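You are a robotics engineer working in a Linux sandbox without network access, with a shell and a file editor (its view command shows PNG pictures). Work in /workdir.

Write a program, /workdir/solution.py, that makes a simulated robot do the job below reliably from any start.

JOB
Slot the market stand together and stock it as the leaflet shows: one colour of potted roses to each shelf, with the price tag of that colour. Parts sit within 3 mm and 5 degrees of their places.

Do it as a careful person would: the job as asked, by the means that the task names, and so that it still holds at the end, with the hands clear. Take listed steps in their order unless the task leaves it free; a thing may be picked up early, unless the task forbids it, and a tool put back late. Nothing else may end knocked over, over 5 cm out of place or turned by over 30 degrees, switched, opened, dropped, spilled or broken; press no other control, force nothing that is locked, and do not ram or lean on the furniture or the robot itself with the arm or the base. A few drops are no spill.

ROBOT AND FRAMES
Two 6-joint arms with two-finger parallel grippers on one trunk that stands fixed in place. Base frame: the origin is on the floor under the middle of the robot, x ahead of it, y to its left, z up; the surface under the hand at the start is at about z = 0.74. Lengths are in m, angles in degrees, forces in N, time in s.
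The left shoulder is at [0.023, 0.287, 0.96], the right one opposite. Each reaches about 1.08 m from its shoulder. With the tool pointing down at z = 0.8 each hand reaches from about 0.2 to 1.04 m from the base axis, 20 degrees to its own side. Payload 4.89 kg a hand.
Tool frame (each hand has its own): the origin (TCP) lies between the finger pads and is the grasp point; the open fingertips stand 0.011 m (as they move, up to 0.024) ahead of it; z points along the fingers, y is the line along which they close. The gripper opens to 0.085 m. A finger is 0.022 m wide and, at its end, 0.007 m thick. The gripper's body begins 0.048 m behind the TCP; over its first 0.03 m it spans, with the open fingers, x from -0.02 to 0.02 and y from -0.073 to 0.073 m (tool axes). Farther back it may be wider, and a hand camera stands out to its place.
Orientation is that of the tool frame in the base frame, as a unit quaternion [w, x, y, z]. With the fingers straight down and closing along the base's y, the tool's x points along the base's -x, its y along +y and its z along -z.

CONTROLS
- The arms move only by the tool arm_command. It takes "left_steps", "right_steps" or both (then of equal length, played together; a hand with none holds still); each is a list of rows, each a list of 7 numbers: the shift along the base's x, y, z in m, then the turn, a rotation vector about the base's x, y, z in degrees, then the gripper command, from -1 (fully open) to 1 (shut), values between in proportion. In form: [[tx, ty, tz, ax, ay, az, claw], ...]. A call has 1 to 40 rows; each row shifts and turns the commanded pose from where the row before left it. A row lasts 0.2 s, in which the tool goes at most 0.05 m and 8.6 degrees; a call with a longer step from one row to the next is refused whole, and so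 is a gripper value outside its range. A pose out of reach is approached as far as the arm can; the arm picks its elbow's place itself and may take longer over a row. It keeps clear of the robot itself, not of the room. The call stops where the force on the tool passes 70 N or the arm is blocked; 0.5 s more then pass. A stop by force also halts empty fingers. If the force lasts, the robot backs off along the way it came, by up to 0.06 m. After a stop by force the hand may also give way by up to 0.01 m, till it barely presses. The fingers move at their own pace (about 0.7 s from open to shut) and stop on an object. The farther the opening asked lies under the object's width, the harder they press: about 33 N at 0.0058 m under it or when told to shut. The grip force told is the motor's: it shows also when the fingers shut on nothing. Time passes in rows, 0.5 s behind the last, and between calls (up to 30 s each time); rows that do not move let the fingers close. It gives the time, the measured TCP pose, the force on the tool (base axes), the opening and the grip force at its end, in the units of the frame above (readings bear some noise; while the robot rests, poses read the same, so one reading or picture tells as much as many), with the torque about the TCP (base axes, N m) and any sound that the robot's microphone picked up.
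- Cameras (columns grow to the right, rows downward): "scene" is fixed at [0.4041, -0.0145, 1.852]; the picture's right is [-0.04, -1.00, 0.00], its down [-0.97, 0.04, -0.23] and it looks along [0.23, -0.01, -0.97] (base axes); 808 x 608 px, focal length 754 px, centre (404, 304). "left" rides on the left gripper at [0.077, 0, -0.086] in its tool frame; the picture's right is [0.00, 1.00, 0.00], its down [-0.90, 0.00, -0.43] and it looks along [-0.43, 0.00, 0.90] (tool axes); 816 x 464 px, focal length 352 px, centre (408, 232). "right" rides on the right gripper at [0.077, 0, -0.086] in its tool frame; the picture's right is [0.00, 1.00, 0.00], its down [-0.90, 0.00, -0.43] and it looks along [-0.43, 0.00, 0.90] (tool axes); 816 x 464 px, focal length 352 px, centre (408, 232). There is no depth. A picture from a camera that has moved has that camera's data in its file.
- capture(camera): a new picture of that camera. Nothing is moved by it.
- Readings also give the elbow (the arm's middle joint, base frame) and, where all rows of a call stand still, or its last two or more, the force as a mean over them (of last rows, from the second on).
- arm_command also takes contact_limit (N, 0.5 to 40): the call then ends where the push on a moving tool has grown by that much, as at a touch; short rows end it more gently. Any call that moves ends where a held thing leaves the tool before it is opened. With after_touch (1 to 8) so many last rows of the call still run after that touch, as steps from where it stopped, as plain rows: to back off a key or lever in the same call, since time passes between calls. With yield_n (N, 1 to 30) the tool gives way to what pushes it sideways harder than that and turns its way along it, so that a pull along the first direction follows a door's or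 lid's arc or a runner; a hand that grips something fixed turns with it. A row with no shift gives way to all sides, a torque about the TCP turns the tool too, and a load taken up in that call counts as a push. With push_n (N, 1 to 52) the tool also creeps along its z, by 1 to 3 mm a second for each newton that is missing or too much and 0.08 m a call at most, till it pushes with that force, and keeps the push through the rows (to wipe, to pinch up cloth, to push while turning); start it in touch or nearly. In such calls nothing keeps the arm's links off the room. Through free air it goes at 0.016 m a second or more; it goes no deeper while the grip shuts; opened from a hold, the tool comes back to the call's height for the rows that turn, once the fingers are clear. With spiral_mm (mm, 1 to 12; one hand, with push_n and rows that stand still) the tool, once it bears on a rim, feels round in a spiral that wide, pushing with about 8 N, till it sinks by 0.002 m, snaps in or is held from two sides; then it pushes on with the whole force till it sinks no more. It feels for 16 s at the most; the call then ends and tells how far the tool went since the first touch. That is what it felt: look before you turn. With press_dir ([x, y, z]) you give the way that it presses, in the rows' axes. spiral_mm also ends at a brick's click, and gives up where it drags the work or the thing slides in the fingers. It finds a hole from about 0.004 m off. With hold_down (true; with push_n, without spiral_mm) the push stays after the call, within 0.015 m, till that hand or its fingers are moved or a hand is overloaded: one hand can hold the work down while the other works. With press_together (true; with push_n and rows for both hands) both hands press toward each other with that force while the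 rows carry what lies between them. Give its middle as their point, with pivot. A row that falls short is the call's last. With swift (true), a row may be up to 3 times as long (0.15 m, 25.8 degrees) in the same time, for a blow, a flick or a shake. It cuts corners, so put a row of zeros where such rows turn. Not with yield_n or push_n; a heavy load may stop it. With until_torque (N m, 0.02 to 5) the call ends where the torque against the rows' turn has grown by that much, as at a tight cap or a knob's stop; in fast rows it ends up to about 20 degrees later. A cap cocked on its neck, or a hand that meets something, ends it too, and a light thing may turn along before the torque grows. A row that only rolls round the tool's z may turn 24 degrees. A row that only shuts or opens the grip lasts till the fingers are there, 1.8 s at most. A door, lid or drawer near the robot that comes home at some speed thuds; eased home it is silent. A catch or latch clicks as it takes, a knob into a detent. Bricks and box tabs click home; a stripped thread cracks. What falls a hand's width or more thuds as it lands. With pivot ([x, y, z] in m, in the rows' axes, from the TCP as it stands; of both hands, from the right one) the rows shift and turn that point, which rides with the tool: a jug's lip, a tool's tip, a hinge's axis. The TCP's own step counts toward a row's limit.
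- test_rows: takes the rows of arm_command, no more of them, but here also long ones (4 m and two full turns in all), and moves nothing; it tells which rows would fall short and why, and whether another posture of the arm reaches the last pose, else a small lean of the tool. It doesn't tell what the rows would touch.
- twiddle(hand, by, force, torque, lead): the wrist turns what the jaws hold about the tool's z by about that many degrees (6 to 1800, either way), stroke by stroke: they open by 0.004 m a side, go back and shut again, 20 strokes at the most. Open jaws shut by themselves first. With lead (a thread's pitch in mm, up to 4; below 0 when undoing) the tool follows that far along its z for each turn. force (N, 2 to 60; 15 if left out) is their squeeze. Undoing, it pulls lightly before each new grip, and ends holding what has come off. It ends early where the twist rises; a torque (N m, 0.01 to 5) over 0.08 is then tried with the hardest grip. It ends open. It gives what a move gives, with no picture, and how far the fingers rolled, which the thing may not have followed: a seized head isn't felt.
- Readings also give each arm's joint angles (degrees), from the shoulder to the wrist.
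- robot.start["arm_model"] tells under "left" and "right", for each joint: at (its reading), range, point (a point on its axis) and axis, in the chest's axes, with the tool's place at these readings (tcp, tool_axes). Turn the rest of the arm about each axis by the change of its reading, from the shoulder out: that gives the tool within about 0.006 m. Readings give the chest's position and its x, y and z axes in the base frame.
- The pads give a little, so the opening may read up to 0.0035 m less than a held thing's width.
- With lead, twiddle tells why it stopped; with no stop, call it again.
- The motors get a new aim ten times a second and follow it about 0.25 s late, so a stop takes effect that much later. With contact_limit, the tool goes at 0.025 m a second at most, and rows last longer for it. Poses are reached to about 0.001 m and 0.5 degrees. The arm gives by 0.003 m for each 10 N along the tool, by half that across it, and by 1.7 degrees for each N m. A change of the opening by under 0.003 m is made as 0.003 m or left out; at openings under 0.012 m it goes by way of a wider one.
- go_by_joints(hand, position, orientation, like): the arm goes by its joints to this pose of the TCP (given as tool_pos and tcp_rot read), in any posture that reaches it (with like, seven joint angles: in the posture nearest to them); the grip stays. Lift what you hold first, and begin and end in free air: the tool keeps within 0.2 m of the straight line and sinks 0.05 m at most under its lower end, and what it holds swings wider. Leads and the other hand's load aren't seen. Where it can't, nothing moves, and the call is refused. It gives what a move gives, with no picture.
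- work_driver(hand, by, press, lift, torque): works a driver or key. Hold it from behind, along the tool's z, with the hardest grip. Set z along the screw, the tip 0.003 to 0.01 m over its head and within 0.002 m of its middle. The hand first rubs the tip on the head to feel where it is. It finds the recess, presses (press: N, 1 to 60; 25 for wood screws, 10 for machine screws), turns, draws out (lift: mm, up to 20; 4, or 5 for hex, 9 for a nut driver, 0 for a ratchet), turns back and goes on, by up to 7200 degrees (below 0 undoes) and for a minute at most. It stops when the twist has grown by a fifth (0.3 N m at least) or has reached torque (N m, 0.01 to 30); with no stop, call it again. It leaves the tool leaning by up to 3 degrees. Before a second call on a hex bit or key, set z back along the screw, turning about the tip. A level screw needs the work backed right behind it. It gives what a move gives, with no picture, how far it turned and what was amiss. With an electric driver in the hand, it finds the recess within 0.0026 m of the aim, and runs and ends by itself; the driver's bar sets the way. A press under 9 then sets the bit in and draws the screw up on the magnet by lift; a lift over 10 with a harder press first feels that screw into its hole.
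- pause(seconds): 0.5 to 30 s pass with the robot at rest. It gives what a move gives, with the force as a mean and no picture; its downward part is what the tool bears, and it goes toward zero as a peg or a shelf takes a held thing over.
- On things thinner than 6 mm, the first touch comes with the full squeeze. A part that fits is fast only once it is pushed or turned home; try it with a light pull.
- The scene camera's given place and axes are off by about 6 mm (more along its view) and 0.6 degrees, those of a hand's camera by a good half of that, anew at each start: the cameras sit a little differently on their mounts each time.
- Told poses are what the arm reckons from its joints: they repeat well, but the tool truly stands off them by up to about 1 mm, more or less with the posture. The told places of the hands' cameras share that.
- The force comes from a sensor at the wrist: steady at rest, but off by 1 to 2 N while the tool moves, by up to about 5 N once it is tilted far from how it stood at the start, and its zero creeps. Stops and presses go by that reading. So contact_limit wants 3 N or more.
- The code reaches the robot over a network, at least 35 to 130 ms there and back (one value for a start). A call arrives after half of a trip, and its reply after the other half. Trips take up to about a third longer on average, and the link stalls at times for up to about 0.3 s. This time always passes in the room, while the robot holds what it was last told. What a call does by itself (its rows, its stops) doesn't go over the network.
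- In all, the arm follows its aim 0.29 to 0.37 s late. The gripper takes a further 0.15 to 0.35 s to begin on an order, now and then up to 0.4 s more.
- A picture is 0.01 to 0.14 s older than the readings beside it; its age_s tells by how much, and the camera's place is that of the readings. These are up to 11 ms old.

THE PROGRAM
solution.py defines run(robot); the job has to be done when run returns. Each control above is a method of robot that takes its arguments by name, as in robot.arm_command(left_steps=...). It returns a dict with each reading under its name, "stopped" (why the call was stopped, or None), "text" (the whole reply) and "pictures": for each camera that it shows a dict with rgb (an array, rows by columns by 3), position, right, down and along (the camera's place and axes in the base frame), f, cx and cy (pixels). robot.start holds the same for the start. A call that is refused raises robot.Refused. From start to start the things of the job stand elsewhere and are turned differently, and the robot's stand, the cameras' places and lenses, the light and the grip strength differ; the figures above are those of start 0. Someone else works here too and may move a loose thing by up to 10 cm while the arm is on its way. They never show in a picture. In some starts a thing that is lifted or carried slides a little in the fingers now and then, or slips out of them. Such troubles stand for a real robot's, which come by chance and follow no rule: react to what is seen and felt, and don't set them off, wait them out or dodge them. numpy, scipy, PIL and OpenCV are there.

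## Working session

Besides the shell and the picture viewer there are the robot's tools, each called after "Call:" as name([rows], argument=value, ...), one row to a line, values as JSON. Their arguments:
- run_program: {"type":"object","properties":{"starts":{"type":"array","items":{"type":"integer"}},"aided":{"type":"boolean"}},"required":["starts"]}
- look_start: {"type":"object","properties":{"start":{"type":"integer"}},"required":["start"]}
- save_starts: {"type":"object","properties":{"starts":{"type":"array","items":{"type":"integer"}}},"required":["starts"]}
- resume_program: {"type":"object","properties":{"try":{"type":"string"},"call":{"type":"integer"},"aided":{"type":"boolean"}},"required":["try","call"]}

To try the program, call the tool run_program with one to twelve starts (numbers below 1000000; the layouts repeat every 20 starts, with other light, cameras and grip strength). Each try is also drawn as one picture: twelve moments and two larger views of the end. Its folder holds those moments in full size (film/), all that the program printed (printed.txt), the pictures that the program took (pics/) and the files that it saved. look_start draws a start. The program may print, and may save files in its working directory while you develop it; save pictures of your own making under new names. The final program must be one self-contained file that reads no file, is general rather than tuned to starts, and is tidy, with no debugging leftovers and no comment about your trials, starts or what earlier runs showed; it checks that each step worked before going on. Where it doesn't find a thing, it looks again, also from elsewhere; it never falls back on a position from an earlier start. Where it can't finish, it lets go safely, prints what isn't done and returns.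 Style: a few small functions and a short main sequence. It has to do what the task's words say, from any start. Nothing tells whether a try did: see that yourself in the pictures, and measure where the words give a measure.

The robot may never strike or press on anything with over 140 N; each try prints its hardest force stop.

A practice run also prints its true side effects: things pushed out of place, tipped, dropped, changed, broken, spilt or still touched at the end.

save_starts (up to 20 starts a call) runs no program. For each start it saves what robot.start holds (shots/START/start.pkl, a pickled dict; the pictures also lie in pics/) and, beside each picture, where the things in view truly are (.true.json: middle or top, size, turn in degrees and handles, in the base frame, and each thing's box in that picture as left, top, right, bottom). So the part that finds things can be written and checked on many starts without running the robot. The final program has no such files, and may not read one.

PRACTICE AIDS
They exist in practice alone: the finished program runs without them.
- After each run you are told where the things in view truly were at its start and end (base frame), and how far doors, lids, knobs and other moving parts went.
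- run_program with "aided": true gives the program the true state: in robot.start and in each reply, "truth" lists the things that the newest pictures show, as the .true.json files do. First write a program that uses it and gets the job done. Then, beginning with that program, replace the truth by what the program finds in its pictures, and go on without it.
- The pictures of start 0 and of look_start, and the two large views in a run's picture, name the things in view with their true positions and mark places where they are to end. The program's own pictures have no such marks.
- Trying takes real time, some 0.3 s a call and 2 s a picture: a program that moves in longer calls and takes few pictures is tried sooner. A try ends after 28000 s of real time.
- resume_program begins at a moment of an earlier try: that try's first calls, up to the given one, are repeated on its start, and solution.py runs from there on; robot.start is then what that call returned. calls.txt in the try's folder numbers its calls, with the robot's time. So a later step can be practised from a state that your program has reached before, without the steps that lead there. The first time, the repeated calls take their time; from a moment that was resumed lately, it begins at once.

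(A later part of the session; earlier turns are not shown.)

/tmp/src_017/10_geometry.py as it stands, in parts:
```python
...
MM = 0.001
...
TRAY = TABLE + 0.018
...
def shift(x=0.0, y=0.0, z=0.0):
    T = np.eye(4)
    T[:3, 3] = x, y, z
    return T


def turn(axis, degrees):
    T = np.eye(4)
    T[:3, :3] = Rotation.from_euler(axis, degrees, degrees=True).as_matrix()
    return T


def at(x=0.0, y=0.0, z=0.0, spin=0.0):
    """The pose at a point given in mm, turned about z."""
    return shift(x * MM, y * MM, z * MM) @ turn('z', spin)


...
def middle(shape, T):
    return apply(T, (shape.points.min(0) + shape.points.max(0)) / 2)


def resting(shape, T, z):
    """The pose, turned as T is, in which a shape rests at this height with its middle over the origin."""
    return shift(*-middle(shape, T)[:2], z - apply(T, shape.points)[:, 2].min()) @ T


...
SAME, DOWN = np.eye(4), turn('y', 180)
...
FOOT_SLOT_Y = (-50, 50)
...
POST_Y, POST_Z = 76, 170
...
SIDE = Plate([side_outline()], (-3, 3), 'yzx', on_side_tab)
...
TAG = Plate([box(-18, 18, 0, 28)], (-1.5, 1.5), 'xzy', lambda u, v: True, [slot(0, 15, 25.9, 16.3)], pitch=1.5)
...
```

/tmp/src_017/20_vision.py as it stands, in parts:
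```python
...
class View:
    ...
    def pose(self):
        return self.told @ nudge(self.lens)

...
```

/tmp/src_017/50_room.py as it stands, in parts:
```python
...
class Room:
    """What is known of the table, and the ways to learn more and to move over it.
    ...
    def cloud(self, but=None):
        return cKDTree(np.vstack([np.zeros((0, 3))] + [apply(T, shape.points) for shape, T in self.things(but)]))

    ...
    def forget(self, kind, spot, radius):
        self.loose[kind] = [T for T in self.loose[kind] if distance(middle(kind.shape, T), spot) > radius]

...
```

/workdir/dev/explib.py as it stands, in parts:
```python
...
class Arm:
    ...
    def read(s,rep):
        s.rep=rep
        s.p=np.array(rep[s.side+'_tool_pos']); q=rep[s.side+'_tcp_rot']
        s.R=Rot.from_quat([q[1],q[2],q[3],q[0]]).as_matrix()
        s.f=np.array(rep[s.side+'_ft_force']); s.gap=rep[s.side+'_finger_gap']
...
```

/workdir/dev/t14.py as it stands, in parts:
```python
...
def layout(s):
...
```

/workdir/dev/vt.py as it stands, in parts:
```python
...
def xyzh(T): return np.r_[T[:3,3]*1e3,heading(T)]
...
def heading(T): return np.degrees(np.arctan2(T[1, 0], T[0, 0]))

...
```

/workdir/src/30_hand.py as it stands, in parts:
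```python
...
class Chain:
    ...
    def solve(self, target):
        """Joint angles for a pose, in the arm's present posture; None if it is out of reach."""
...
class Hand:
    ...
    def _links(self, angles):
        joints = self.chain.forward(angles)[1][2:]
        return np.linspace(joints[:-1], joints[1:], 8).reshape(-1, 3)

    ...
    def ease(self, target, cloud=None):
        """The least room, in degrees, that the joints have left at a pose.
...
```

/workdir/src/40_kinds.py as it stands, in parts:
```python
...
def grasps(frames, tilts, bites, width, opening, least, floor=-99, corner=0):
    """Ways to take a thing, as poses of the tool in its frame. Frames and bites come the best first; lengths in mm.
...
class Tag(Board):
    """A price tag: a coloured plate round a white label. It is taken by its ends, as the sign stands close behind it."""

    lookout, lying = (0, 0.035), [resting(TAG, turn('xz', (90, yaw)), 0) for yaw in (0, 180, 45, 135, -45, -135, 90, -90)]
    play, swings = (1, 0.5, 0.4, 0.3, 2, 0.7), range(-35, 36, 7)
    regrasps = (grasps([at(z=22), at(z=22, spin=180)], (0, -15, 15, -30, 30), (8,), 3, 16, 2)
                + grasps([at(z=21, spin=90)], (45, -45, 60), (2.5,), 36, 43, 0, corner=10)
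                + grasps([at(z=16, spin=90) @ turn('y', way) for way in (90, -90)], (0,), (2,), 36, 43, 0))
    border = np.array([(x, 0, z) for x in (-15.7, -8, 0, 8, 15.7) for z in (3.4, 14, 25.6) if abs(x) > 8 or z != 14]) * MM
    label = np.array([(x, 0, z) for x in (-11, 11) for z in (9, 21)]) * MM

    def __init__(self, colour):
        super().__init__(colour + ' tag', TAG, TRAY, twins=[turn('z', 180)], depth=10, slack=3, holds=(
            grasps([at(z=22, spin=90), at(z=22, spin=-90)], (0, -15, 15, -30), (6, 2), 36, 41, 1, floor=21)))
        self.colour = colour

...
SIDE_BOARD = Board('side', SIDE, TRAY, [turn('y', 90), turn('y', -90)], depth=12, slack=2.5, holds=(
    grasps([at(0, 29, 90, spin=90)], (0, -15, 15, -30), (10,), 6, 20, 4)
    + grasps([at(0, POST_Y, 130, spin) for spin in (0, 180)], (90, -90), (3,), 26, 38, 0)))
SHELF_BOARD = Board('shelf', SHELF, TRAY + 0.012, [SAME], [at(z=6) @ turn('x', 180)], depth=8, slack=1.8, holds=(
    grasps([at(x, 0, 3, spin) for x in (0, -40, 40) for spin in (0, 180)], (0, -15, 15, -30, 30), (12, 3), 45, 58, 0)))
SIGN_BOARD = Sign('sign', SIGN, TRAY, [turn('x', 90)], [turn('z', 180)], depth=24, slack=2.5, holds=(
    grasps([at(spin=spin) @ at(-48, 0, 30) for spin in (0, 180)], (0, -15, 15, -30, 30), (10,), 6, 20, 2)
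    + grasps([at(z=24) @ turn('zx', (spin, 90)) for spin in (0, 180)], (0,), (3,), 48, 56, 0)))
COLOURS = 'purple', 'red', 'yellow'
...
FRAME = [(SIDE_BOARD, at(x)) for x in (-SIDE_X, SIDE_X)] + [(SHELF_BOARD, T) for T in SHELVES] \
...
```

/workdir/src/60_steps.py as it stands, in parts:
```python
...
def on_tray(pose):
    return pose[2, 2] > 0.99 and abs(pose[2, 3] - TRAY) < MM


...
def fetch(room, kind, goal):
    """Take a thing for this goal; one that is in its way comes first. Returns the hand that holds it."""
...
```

```bash
cd /workdir && python3 - <<'E'
def sub(f,a,b):
    s=open(f).read(); assert s.count(a)==1,(f,a,s.count(a)); open(f,'w').write(s.replace(a,b))
K='src/40_kinds.py'
sub(K,"""grasps([at(z=16, spin=90) @ turn('y', way) for way in (90, -90)], (0,), (2,), 36, 43, 0))""","""grasps([at(z=16, spin=way) @ turn('y', way) for way in (90, -90)], (0,), (2,), 36, 43, 0))""")
E
for f in runs/01[3-7]_*/log.txt; do grep -B12 "left the tool\|slipped out" $f | grep "=====\|left the tool\|slipped\| 1 .*gap" | tail -n 8 | cut -c1-110 | sed "s|^|$(basename $(dirname $f)) |"; done | grep -v "^$" | head -50
```

```text
013_start0 [11 191]     l 1  [629.3 -30.  802.6] F [ 0.1  0.6 -0.2] M [-0.06  0.02  0.  ] gap 58.1 
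013_start0 [14 195] ===== shelf [  0. -12.  62.]
013_start0 [18 203]     l 1  [657.4 407.  788.7] F [0.1 0.7 0. ] M [-0.11  0.    0.01] gap 44.8 
013_start0 [19 206]     l 17  [658.6 339.3 969.5] F [ 0.8  1.2 -0.6] M [-0.17  0.12 -0.01] gap 39.2 stopped in row 7 (lef
013_start0 [19 206] TROUBLE in set_in the left arm stopped in row 7 (left hand): the held thing left the tool; the comman
013_start0 <run_path>.Trouble: the left arm stopped in row 7 (left hand): the held thing left the tool; the commanded pos
014_start15 [223 447]     r 1  [727.1  -9.2 888.2] F [ 0.5 -0.4  1.1] M [0.06 0.06 0.03] gap 42.8 
014_start15 [226 450] ===== purple rose [32. 38. 86.]
014_start15 [230 458]     r 1  [ 666.5 -345.7  802.2] F [ 0.2 -0.1  1.2] M [0.02 0.03 0.03] gap 31.1 
014_start15 [233 463]     r 2  [726.2 -62.4 982. ] F [0.  0.  0.4] M [-0.01  0.01  0.02] gap 24.1 stopped in row 2 (right 
014_start15 [525 876] ===== yellow tag [ 78. -62.  32.]
014_start15 [529 887]     r 1  [ 811.3 -276.7  805.1] F [ 0.3 -0.3  0.6] M [0.04 0.03 0.03] gap 36.1 
014_start15 [530 890]     r 11  [ 575.8 -103.4  929. ] F [0.8 0.  0.5] M [0.02 0.11 0.01] gap 32.8 stopped in row 11 (righ
014_start15 [530 890] TROUBLE in put it slipped out of the fingers
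014_start2 [459 649]     r 1  [ 808.1 -176.   803.4] F [ 0.4  0.3 -0.3] M [-0.04  0.07  0.01] gap 36.0 
014_start2 [462 654]     r 2  [766.6  56.1 945.7] F [ 0.7 -0.3  0.4] M [0.04 0.07 0.02] gap 31.2 stopped in row 2 (right 
015_start5 [186 393]     r 1  [ 511.6 -409.7  960.6] F [-0.5 -0.7  0. ] gap 85.1 
015_start5 [199 416]     r 1  [ 543.7 -421.4  800.5] F [1.2 2.9 0.9] gap 30.4 stopped in row 1 (right hand): the held thi
015_start5 [287 608]     r 1  [ 527.9 -341.5  804.2] F [ 0.3  1.6 -0.4] gap 38.8 stopped in row 1 (right hand): the held 
017_start3 [243 496]     r 1  [ 701.7 -108.9  815.3] F [-0.3 -1.1  0.7] gap 42.3 
017_start3 [246 499] ===== yellow tag [ 78. -62.  32.]
017_start3 [250 509]     r 1  [ 822.7 -327.3  798.7] F [-0.2 -1.   0.8] gap 36.1 
017_start3 [251 511] TROUBLE in send it slipped out of the fingers [ 736. -196.  874.]
017_start37 [98 215]     l 1  [588.2 -16.4 797.1] F [ 0.3  0.  -0.5] gap 58.0 
017_start37 [101 221] ===== shelf [  0. -12.  62.]
017_start37 [105 230]     l 1  [631.5 315.1 782.7] F [ 0.2  0.4 -0.1] gap 44.7 
017_start37 [106 232] TROUBLE in send it slipped out of the fingers [631. 315. 949.]
017_start37 [129 280]     l 1  [638.4 -13.4 830.8] F [ 0.4  0.1 -0.2] gap 58.0 
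017_start37 [132 285] ===== shelf [ 0. 38. 98.]
017_start37 [136 294]     l 1  [630.  315.1 782.6] F [0.5 0.  0.1] gap 44.7 
017_start37 [137 296] TROUBLE in send it slipped out of the fingers [631. 315. 929.]
```

```bash
cd /workdir && cat > dev/t34.py <<'E'
"""lying side/sign/shelf: plan feasibility over layouts"""
__name__='x'
exec(open('/workdir/dev/t14.py').read())
def pick(room,kind,ch):
    room.forget(kind,middle(kind.shape,ch.pose),MM)
    if on_tray(ch.pose) and kind.shape is SIDE: room.vacant[TAG]+=[ch.pose@at(0,y,0,spin=90) for y in FOOT_SLOT_Y]
    ch.hand.load=kind; ch.hand.origin=ch.pose; out.append('%s%.0f'%(ch.hand.name[0].upper(),ch.cost)); return ch.hand
def lay_down(room,hand,goal): room.loose[hand.load].append(goal)
Room.seek=lambda *a:None
rng=np.random.default_rng(1)
for s in map(int,sys.argv[1:]):
    room=layout(s); res=[]
    for kind,place in FRAME:
        out=[]
        h=fetch(room,kind,room.stand@place)
        if kind is not SHELF_BOARD:
            o=h.origin; keep=room.loose[kind]; r=[]
            for k in range(4):
                f=rng.uniform(0,.7); p=o[:3,3]*(1-f)+f*(room.stand@place)[:3,3]+rng.normal(0,.02,3)
                if kind is SIDE_BOARD: p=o[:3,3]+(0,-.1,0) if k<2 else room.stand[:3,3]
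                else: p=o[:3,3]+(0,.08,0)
                T=shift(p[0],p[1],0)@turn('z',heading(o)+rng.normal(0,25)+90*(kind is SIGN_BOARD)*0)@resting(kind.shape,(kind.faces[k%len(kind.faces)] if kind is SIDE_BOARD else turn('x',90*(-1)**k)),TRAY)
                room.loose[kind]=[T]; out=[]
                try: fetch(room,kind,room.stand@place); r.append('>'.join(out))
                except Trouble as e: r.append('X')
            room.loose[kind]=keep; res.append(kind.name+':'+','.join(r))
        room.built.append((kind,place))
    print(s,'yaw %.0f'%heading(room.stand),*res,flush=True)
E
(OMP_NUM_THREADS=1 python3 dev/t34.py 0 1 2 3 4 5 > /tmp/o1.txt 2>&1 &) ; OMP_NUM_THREADS=1 python3 dev/t34.py 7 8 9 10 13 14 > /tmp/o2.txt 2>&1; sleep 3; cat /tmp/o1.txt /tmp/o2.txt
```

```text
0 yaw -77 side:X,X,X,X side:X,X,X,X sign:X,X,X,X
1 yaw 8 side:X,X,X,X side:X,X,X,X sign:X,X,X,X
2 yaw -11 side:X,X,X,X side:X,X,X,X sign:L16,L14,L14,L14
3 yaw -82 side:X,X,X,X side:X,X,X,X sign:X,X,X,X
4 yaw 5 side:X,X,X,X side:X,X,X,X sign:X,X,X,X
5 yaw -91 side:X,X,X,X side:X,X,X,X sign:X,X,X,X
7 yaw -84 side:X,X,X,X side:X,X,X,X sign:X,X,X,X
8 yaw -0 side:X,X,X,X side:X,X,X,X sign:X,X,X,X
9 yaw -85 side:X,X,X,X side:X,X,X,X sign:X,X,X,X
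10 yaw -88 side:X,X,X,X side:X,X,X,X sign:X,X,X,X
13 yaw -90 side:X,X,X,X side:X,X,X,X sign:R15,R15,R15,R15
14 yaw -90 side:X,X,X,X side:X,X,X,X sign:X,X,X,X
```

```bash
cd /workdir && cat > /tmp/a.py <<'E'
__name__='x'
exec(open('/workdir/dev/t14.py').read())
for s in (0,1,3,5,7,8,10,14):
    room=layout(s); room.built=FRAME[:5]; room.loose[SIDE_BOARD]=[]; room.loose[SHELF_BOARD]=[]; room.loose[SIGN_BOARD]=[]
    goal=room.stand@FRAME[5][1]; cloud=room.cloud(); print(s,xyzh(room.stand).round())
    for h in room.hands:
      for spin in (0,):
        for flip in (0,180):
            T=goal@at(z=24)@turn('zx',(flip,90))@DOWN@at(z=-18)
            T=T if (T[:3,2]@goal[:3,1])>0 else goal@turn('z',180)@at(z=24)@turn('zx',(flip,90))@DOWN@at(z=-18)
            a=h.chain.solve(T)
            print('  ',h.name,flip,None if a is None else (a.round(),h._links(a)[:,2].min().round(2),h._links(a)[[0,7,15,-1]].round(2).tolist(),round(h.ease(T)),round(h.ease(T,cloud))))
E
python3 /tmp/a.py | cut -c1-220
```

```text
0 [692. -16. 758. -77.]
   left 0 (array([ 35.,  67.,  73., 230., 138., -90.]), np.float64(0.83), [[0.38, 0.19, 1.13], [0.56, 0.02, 0.83], [0.53, 0.09, 0.91], [0.61, -0.03, 0.93]], 27, -1)
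   left 180 (array([ 35.,  67.,  73., 230., 138.,  90.]), np.float64(0.83), [[0.38, 0.19, 1.13], [0.56, 0.02, 0.83], [0.53, 0.09, 0.91], [0.61, -0.03, 0.93]], 27, -1)
   right 0 (array([ 25.,  61.,  90., 240., 102.,  90.]), np.float64(0.83), [[0.39, -0.26, 1.17], [0.55, -0.14, 0.83], [0.52, -0.2, 0.93], [0.61, -0.03, 0.93]], 33, -1)
   right 180 (array([ 25.,  61.,  90., 240., 102., -90.]), np.float64(0.83), [[0.39, -0.26, 1.17], [0.55, -0.14, 0.83], [0.52, -0.2, 0.93], [0.61, -0.03, 0.93]], 33, -1)
1 [746.  61. 758.   8.]
   left 0 None
   left 180 None
   right 0 (array([ 13.,  65.,  42.,  17.,  -5., -90.]), np.float64(0.93), [[0.43, -0.33, 1.14], [0.79, -0.21, 1.03], [0.69, -0.27, 1.06], [0.76, -0.02, 0.93]], -20, -20)
   right 180 (array([ 13., 105., -42., -27.,  -5.,  90.]), np.float64(0.85), [[0.46, -0.32, 0.85], [0.79, -0.21, 1.03], [0.7, -0.27, 0.98], [0.76, -0.02, 0.93]], -52, -52)
3 [759. -69. 758. -82.]
   left 0 (array([ 34.,  75.,  54., 218., 132., -90.]), np.float64(0.83), [[0.39, 0.18, 1.07], [0.63, -0.02, 0.83], [0.58, 0.06, 0.9], [0.68, -0.08, 0.93]], 33, -1)
   left 180 (array([ 34.,  75.,  54., 218., 132.,  90.]), np.float64(0.83), [[0.39, 0.18, 1.07], [0.63, -0.02, 0.83], [0.58, 0.06, 0.9], [0.68, -0.08, 0.93]], 33, -1)
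   right 0 (array([ 19.,  63.,  84., 236., 102.,  90.]), np.float64(0.83), [[0.41, -0.29, 1.15], [0.61, -0.18, 0.83], [0.56, -0.24, 0.92], [0.68, -0.08, 0.93]], 37, -1)
   right 180 (array([ 19.,  63.,  83., 236., 102., -90.]), np.float64(0.83), [[0.41, -0.29, 1.15], [0.61, -0.18, 0.83], [0.56, -0.24, 0.92], [0.68, -0.08, 0.93]], 37, -1)
5 [702. -32. 758. -91.]
   left 0 (array([ 32.,  65.,  77., 232., 121., -90.]), np.float64(0.83), [[0.38, 0.21, 1.14], [0.57, 0.05, 0.83], [0.53, 0.12, 0.92], [0.62, -0.03, 0.93]], 41, -1)
   left 180 (array([ 32.,  65.,  77., 232., 121.,  90.]), np.float64(0.83), [[0.38, 0.21, 1.14], [0.57, 0.05, 0.83], [0.53, 0.12, 0.92], [0.62, -0.03, 0.93]], 41, -1)
   right 0 (array([ 28.,  62.,  85., 237., 119.,  90.]), np.float64(0.83), [[0.39, -0.24, 1.16], [0.56, -0.11, 0.83], [0.52, -0.17, 0.92], [0.62, -0.03, 0.93]], 36, -1)
   right 180 (array([ 28.,  62.,  85., 237., 119., -90.]), np.float64(0.83), [[0.39, -0.24, 1.16], [0.56, -0.11, 0.83], [0.52, -0.17, 0.92], [0.62, -0.03, 0.93]], 36, -1)
7 [649. -11. 758. -84.]
   left 0 (array([ 35.,  62.,  84., 237., 131., -90.]), np.float64(0.83), [[0.36, 0.2, 1.16], [0.52, 0.04, 0.83], [0.49, 0.11, 0.92], [0.57, -0.02, 0.93]], 34, -1)
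   left 180 (array([ 35.,  62.,  84., 237., 131.,  90.]), np.float64(0.83), [[0.36, 0.2, 1.16], [0.52, 0.04, 0.83], [0.49, 0.11, 0.92], [0.57, -0.02, 0.93]], 34, -1)
   right 0 (array([ 30.,  59.,  93., 243., 114.,  90.]), np.float64(0.83), [[0.37, -0.23, 1.18], [0.51, -0.11, 0.83], [0.48, -0.17, 0.93], [0.57, -0.02, 0.93]], 30, -1)
   right 180 (array([ 30.,  59.,  93., 243., 114., -90.]), np.float64(0.83), [[0.37, -0.23, 1.18], [0.51, -0.11, 0.83], [0.48, -0.17, 0.93], [0.57, -0.02, 0.93]], 30, -1)
8 [706.  61. 758.  -0.]
   left 0 None
   left 180 None
   right 0 (array([ 14.,  72.,  59., 222.,  14.,  90.]), np.float64(0.83), [[0.45, -0.32, 1.09], [0.73, -0.21, 0.83], [0.66, -0.27, 0.9], [0.71, -0.02, 0.93]], -1, -1)
   right 180 (array([ 14.,  72.,  59., 222.,  14., -90.]), np.float64(0.83), [[0.45, -0.32, 1.09], [0.73, -0.21, 0.83], [0.66, -0.27, 0.9], [0.71, -0.02, 0.93]], -1, -1)
10 [691.  82. 758. -88.]
   left 0 (array([ 24.,  60.,  93., 242., 116., -90.]), np.float64(0.83), [[0.39, 0.27, 1.18], [0.54, 0.16, 0.83], [0.51, 0.21, 0.93], [0.61, 0.08, 0.93]], 31, -1)
   left 180 (array([ 24.,  60.,  93., 242., 116.,  90.]), np.float64(0.83), [[0.39, 0.27, 1.18], [0.54, 0.16, 0.83], [0.51, 0.21, 0.93], [0.61, 0.08, 0.93]], 31, -1)
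   right 0 (array([ 36.,  68.,  71., 228., 124.,  90.]), np.float64(0.83), [[0.37, -0.18, 1.12], [0.56, 0.0, 0.83], [0.52, -0.07, 0.91], [0.61, 0.08, 0.93]], 41, -1)
   right 180 (array([ 36.,  68.,  71., 228., 124., -90.]), np.float64(0.83), [[0.37, -0.18, 1.12], [0.56, 0.0, 0.83], [0.52, -0.07, 0.91], [0.61, 0.08, 0.93]], 41, -1)
14 [722. -38. 758. -90.]
   left 0 (array([ 32.,  67.,  72., 229., 122., -90.]), np.float64(0.83), [[0.39, 0.21, 1.12], [0.59, 0.04, 0.83], [0.54, 0.11, 0.91], [0.64, -0.04, 0.93]], 43, -1)
   left 180 (array([ 32.,  67.,  72., 229., 122.,  90.]), np.float64(0.83), [[0.39, 0.21, 1.12], [0.59, 0.04, 0.83], [0.54, 0.11, 0.91], [0.64, -0.04, 0.93]], 43, -1)
   right 0 (array([ 26.,  63.,  83., 236., 116.,  90.]), np.float64(0.83), [[0.4, -0.25, 1.15], [0.58, -0.12, 0.83], [0.54, -0.18, 0.92], [0.64, -0.04, 0.93]], 37, -1)
   right 180 (array([ 26.,  63.,  83., 236., 116., -90.]), np.float64(0.83), [[0.4, -0.25, 1.15], [0.58, -0.12, 0.83], [0.54, -0.18, 0.92], [0.64, -0.04, 0.93]], 37, -1)
```

```bash
cd /workdir && python3 - <<'E'
def sub(f,a,b):
    s=open(f).read(); assert s.count(a)==1,(f,a,s.count(a)); open(f,'w').write(s.replace(a,b))
K='src/40_kinds.py'
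sub(K,"""    + grasps([at(0, POST_Y, 130, spin) for spin in (0, 180)], (90, -90), (3,), 26, 38, 0)))""",
"""    + grasps([at(0, POST_Y, 118, spin) for spin in (0, 180)], (45, -45, 60, -60), (4,), 26, 38, 1, corner=10)))""")
sub(K,"""(0,), (3,), 48, 56, 0)))""","""(0,), (3,), 48, 56, 0, floor=-36)))""")
E
(OMP_NUM_THREADS=1 python3 dev/t34.py 0 1 2 3 4 5 > /tmp/o1.txt 2>&1 &) ; OMP_NUM_THREADS=1 python3 dev/t34.py 7 8 9 10 13 14 > /tmp/o2.txt 2>&1; sleep 3; cat /tmp/o1.txt /tmp/o2.txt
```

```text
0 yaw -77 side:X,R5,X,L6 side:X,R6,R6,X sign:X,X,X,X
1 yaw 8 side:X,X,R6,L7 side:X,X,X,X sign:X,X,X,X
2 yaw -11 side:X,X,L6,L6 side:X,X,R6,X sign:L6,L4,L5,L4
3 yaw -82 side:X,R5,X,X side:X,R5,R6,X sign:R7,R6,R7,R6
4 yaw 5 side:X,R7,R6,R6 side:X,X,X,X sign:X,X,X,X
5 yaw -91 side:X,R6,X,R5 side:X,R5,R6,X sign:X,X,X,X
7 yaw -84 side:X,R6,L7,L7 side:X,R6,R5,X sign:R5,R5,R6,R5
8 yaw -0 side:X,X,R6,L6 side:X,X,X,X sign:X,X,X,X
9 yaw -85 side:X,R5,X,X side:X,R5,R7,X sign:R5,R5,R5,R5
10 yaw -88 side:X,R5,L7,L5 side:X,R5,X,X sign:X,X,X,X
13 yaw -90 side:X,R6,X,R6 side:X,R5,R5,X sign:R5,R5,R6,R5
14 yaw -90 side:X,R6,X,R5 side:X,R5,R6,X sign:X,X,X,X
```

```bash
cd /workdir; ls; ls dev src runs | head -150; cat dev/build.sh; cat dev/trace.py; wc -l src/*
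```

```text
dev
old
pics
runs
shots
solution.py
src
start0
dev:
build.sh
calib_014_start0.pkl
calib_014_start13.pkl
calib_014_start15.pkl
calib_014_start2.pkl
calib_014_start3.pkl
calib_014_start8.pkl
calib_015_start5.pkl
explib.py
lg.sh
sh.py
sheet.py
sheet_scene_0.png
sheet_scene_1.png
sheet_scene_2.png
sheet_scene_3.png
slides.py
sum.sh
t1.py
t10.py
t11.py
t12.py
t13.py
t14.py
t15.py
t16.py
t17.py
t18.py
t19.py
t2.py
t20.py
t21.py
t22.py
t23.py
t24.py
t25.py
t26.py
t27.py
t28.py
t3.py
t30.py
t31.py
t32.py
t33.py
t34.py
t4.py
t5.py
t6.py
t7.py
t8.py
t9.py
tags.py
tr.py
trace.py
util.py
v.png
v1.png
v2.png
vt.py
x1.py
x2.py
x21.py
x3.py
x4.py
x5.py
x6.py
xlib.py

runs:
002_start1
003_start0
004_start0
004_start1
004_start11
004_start13
004_start2
004_start4
005_start0
006_start0
007_start0
008_start0
009_start0
010_start0
011_start0
012_start0
013_start0
014_start0
014_start13
014_start15
014_start2
014_start3
014_start8
015_start5
016_start21
016_start22
016_start24
016_start28
016_start31
016_start32
016_start33
016_start34
016_start35
016_start37
016_start38
016_start39
017_start0
017_start10
017_start13
017_start16
017_start21
017_start28
017_start3
017_start37
017_start38
017_start6
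017_start7
017_start9
018_start6
019_start21

src:
10_geometry.py
20_vision.py
30_hand.py
40_kinds.py
50_room.py
60_steps.py
#!/bin/bash
# build.sh [extra files]: solution.py = src/*.py + extras
cd /workdir; cat src/*.py "$@" > solution.py; python3 -c "import ast;ast.parse(open('solution.py').read())"

# ======== dev tracing
import time, os, pickle, traceback
np.set_printoptions(precision=2,suppress=True,linewidth=170)
_S={'n':0,'t':0,'room':None,'seat':None,'rep':{}}
_RESUME=None
_DROP={}
def P(*a):
    with open('log.txt','a') as f: print('[%d %.0f]'%(_S['n'],_S['t']),*a,file=f)
_K=np.array([1e3,1e3,1e3,1,1,1])
def mm6(T): return as_six(T)*_K
def heading(T): return np.degrees(np.arctan2(T[1, 0], T[0, 0]))
def xyzh(T): return np.r_[T[:3,3]*1e3,heading(T)]
class _Robot:
    def __init__(s,r): s.r=r; s.start=r.start; s.Refused=r.Refused
    def __getattr__(s,name):
        def call(**k):
            rep=getattr(s.r,name)(**k); _S['n']+=1; _S['t']=rep.get('clock',_S['t'])
            if name!='capture': _S['rep']=rep; _S['truth']=rep.get('truth')
            else:
                c=k['camera']; _S[c]=_S.get(c,0)+1; P('  capture',c)
                h=getattr(_S['room'],c,None)
                _S.setdefault('caps',[]).append(dict(n=_S['n'],cam=c,k=_S[c],gap=h and h.gap,tcp=h and h.pose[:3,3],truth=rep.get('truth')))
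                pickle.dump(_S['caps'],open('caps.pkl','wb'))
            return rep
        return call
def _wrap(name,before=None,after=None,owner=None):
    f=getattr(owner,name) if owner else globals()[name]
    def g(*a,**k):
        if before: before(*a,**k)
        t=time.time()
        try: r=f(*a,**k)
        except Trouble as e:
            _S['seat']=None
            if not getattr(e,'told',0): P('TROUBLE in',name,e,None if e.spot is None else (e.spot*1e3).round())
            e.told=1; raise
        _S['dt']=time.time()-t
        if after: after(r,*a,**k)
        return r
    setattr(owner,name,g) if owner else globals().update({name:g})
def _sent(r,h,steps,**o):
    rep=_S['rep']
    if not steps: return
    extra=[l for l in rep['text'].split('\n') if not l.startswith(('left','right','chest','clock','stopped','stops so')) and l.strip()]
    if o or r or extra or len(steps)==1 or _S['seat'] is not None:
        P('   ',h.name[0],len(steps),'CL%d'%o['contact_limit'] if o else '',(h.pose[:3,3]*1e3).round(1) if _S['seat'] is None else 'e %s'%(step_to(_S['seat'],h.pose)*_K).round(1),'F',np.array(rep[h.name+'_ft_force']),'gap %.1f'%(h.gap*1e3),'TOUCH' if r and 'changed by as much' in r else (r or '')[:110],*extra)
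_wrap('send',after=_sent,owner=Hand)
def _snap(room,*a):
    st=dict(stand=room.stand,built=[i for i,(k,T) in enumerate(FRAME+STOCK) if room.filled(T)],loose={k.name:v for k,v in room.loose.items()},
            vacant=(room.vacant[ROSE],room.vacant[TAG]),snags=room.snags,
            hands=[(h.lens.copy(),h.claw,h.bound,h.aim,h.chain.__dict__) for h in room.hands])
    pickle.dump(st,open('state_%d.pkl'%_S['n'],'wb'))
def _tilt(T): return np.degrees(np.arccos(np.clip(T[2,2],-1,1)))
def _loose(room,kinds=KINDS): return {k.name:[xyzh(T).round().astype(int).tolist()+(['TILT %.0f'%_tilt(T)] if T[2,2]<0.995 else []) for T in room.loose[k]] for k in kinds if room.loose[k]}
def _lacks(room): return 'LACKS',[k.name for k in KINDS if room.lacks(k)]
_wrap('__init__',lambda room,r:_S.update(room=room),owner=Room)
_wrap('set_in',lambda room,kind,place:(_snap(room),P('=====',kind.name,(place[:3,3]*1e3).round())))
_wrap('plan',after=lambda r,room,kind,*a:P('  plan %.1f'%r.cost,*(() if r.hand is None else (r.hand.name,'at',xyzh(r.pose).round(),'grasp',mm6(r.grasp.pose@DOWN).round(),'tool',mm6(r.pose@r.twin@r.grasp.pose@DOWN).round()))))
for _n in ('fetch','put','check','pick','line_up'): _wrap(_n)
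_wrap('lay_down',lambda room,h,g:P('LAYDOWN',xyzh(g).round(),'tilt %.0f'%_tilt(g)))
_wrap('recover',lambda room,k,p,spot:spot is None or P('RECOVER',(spot*1e3).round()))
_wrap('review',lambda room:(_snap(room),P('===== review')))
_wrap('insert',lambda h,seat:(_S.update(seat=seat,n0=_S['n'])),lambda r,h,seat:(_S.update(seat=None),P('  inserted',h.load.name,'calls',_S['n']-_S['n0'],(step_to(seat,h.pose)*_K).round(1),'early %.1f'%(early(h.grasp,h.held)*1e3))))
_wrap('calibrate',after=lambda r,room,h:P('calib',h.name,len(r),xyzh(room.stand),h.lens*_K,'bound %.3f'%h.bound),owner=Room)
_wrap('take_stock',after=lambda r,room,v:P('stock',len(v),'%.0fs'%_S['dt'],_loose(room),*_lacks(room)),owner=Room)
_wrap('rescan',after=lambda r,room,v,spot,kinds:P('rescan',len(v),(spot*1e3).round(),'%.0fs'%_S['dt'],_loose(room,dict.fromkeys([*ROSES.values(),*kinds])),*_lacks(room)),owner=Room)
_wrap('stray',after=lambda r,room,v,c,vis:r is None or P('stray',c,(r*1e3).round()),owner=Room)
_wrap('sight_stand',lambda room,*a:_S.update(stand=room.stand),lambda r,room,v,*a:P('  stand',len(v),'q%.2f'%_S['q'],mm6(inv(_S['stand'])@room.stand)[[0,1,5]]),owner=Room)
_wrap('fit',after=lambda r,*a,**k:_S.update(q=r[0]))
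_d=lambda a,b:None if b is None else mm6(inv(a)@b).round(1)
for _c in (Board,Rose):
    _wrap('over_seat',after=lambda r,k,v,seat,o:P('  over_seat',k.name,_d(seat,r),*(() if r is None else ('miss %.1f'%(1e3*distance(apply(r,k.marks),apply(seat,k.marks)).max()),))),owner=_c)
_wrap('confirm',after=lambda r,k,v,g,o:P('  confirm',k.name,'q%.2f'%_S['q'],_d(g,r)),owner=Board)
_wrap('confirm',after=lambda r,k,v,g,o:P('  confirm',k.name,None if r is None else ((r-g)[:2,3]*1e3).round(1)),owner=Rose)
_wrap('in_hand',after=lambda r,k,v,held:P('  in_hand',k.name,None if r is None else (step_to(held,r)*_K).round(1)),owner=Board)
_line_up=line_up
def line_up(room,hand,place):
    i=[k for k,(_,T) in enumerate(FRAME+STOCK) if T is place][0]
    if _DROP.get(i):
        share,height=_DROP[i].pop(0)
        to=lookout(hand.load,room.stand@place@inv(hand.held)); T=stepped(hand.aim,step_to(hand.aim,to)*share)
        room.travel(hand,at_height(T,max(T[2,3],hand.aim[2,3]+height))); P('FORCED DROP'); hand.grip(WIDE)
    return _line_up(room,hand,place)
_explore=Room.explore
def _restore(room):
    if not _RESUME: return _explore(room)
    st=pickle.load(open(_RESUME,'rb')); kinds={k.name:k for k in KINDS}
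    room.stand=st['stand']; room.built=[(FRAME+STOCK)[i] for i in st['built']]; room.loose={kinds[n]:v for n,v in st['loose'].items()}
    room.vacant={ROSE:st['vacant'][0],TAG:st['vacant'][1]}; room.snags=st['snags']; room.headroom=LOW
    for h,(lens,claw,bound,aim,ch) in zip(room.hands,st['hands']):
        h.lens[:]=lens; h.claw=claw; h.bound=bound; h.aim=aim; h.chain.__dict__.update(ch)
Room.explore=_restore
_run=run
def run(robot):
    if 'arm_model' not in robot.start: robot.start['arm_model']=pickle.load(open('/workdir/shots/0/start.pkl','rb'))['arm_model']
    try: _run(_Robot(robot)); P('END')
    except Exception:
        P(traceback.format_exc()); print('EXC',traceback.format_exc()[-300:])
  233 src/10_geometry.py
  320 src/20_vision.py
  178 src/30_hand.py
  230 src/40_kinds.py
  217 src/50_room.py
  312 src/60_steps.py
 1490 total
```

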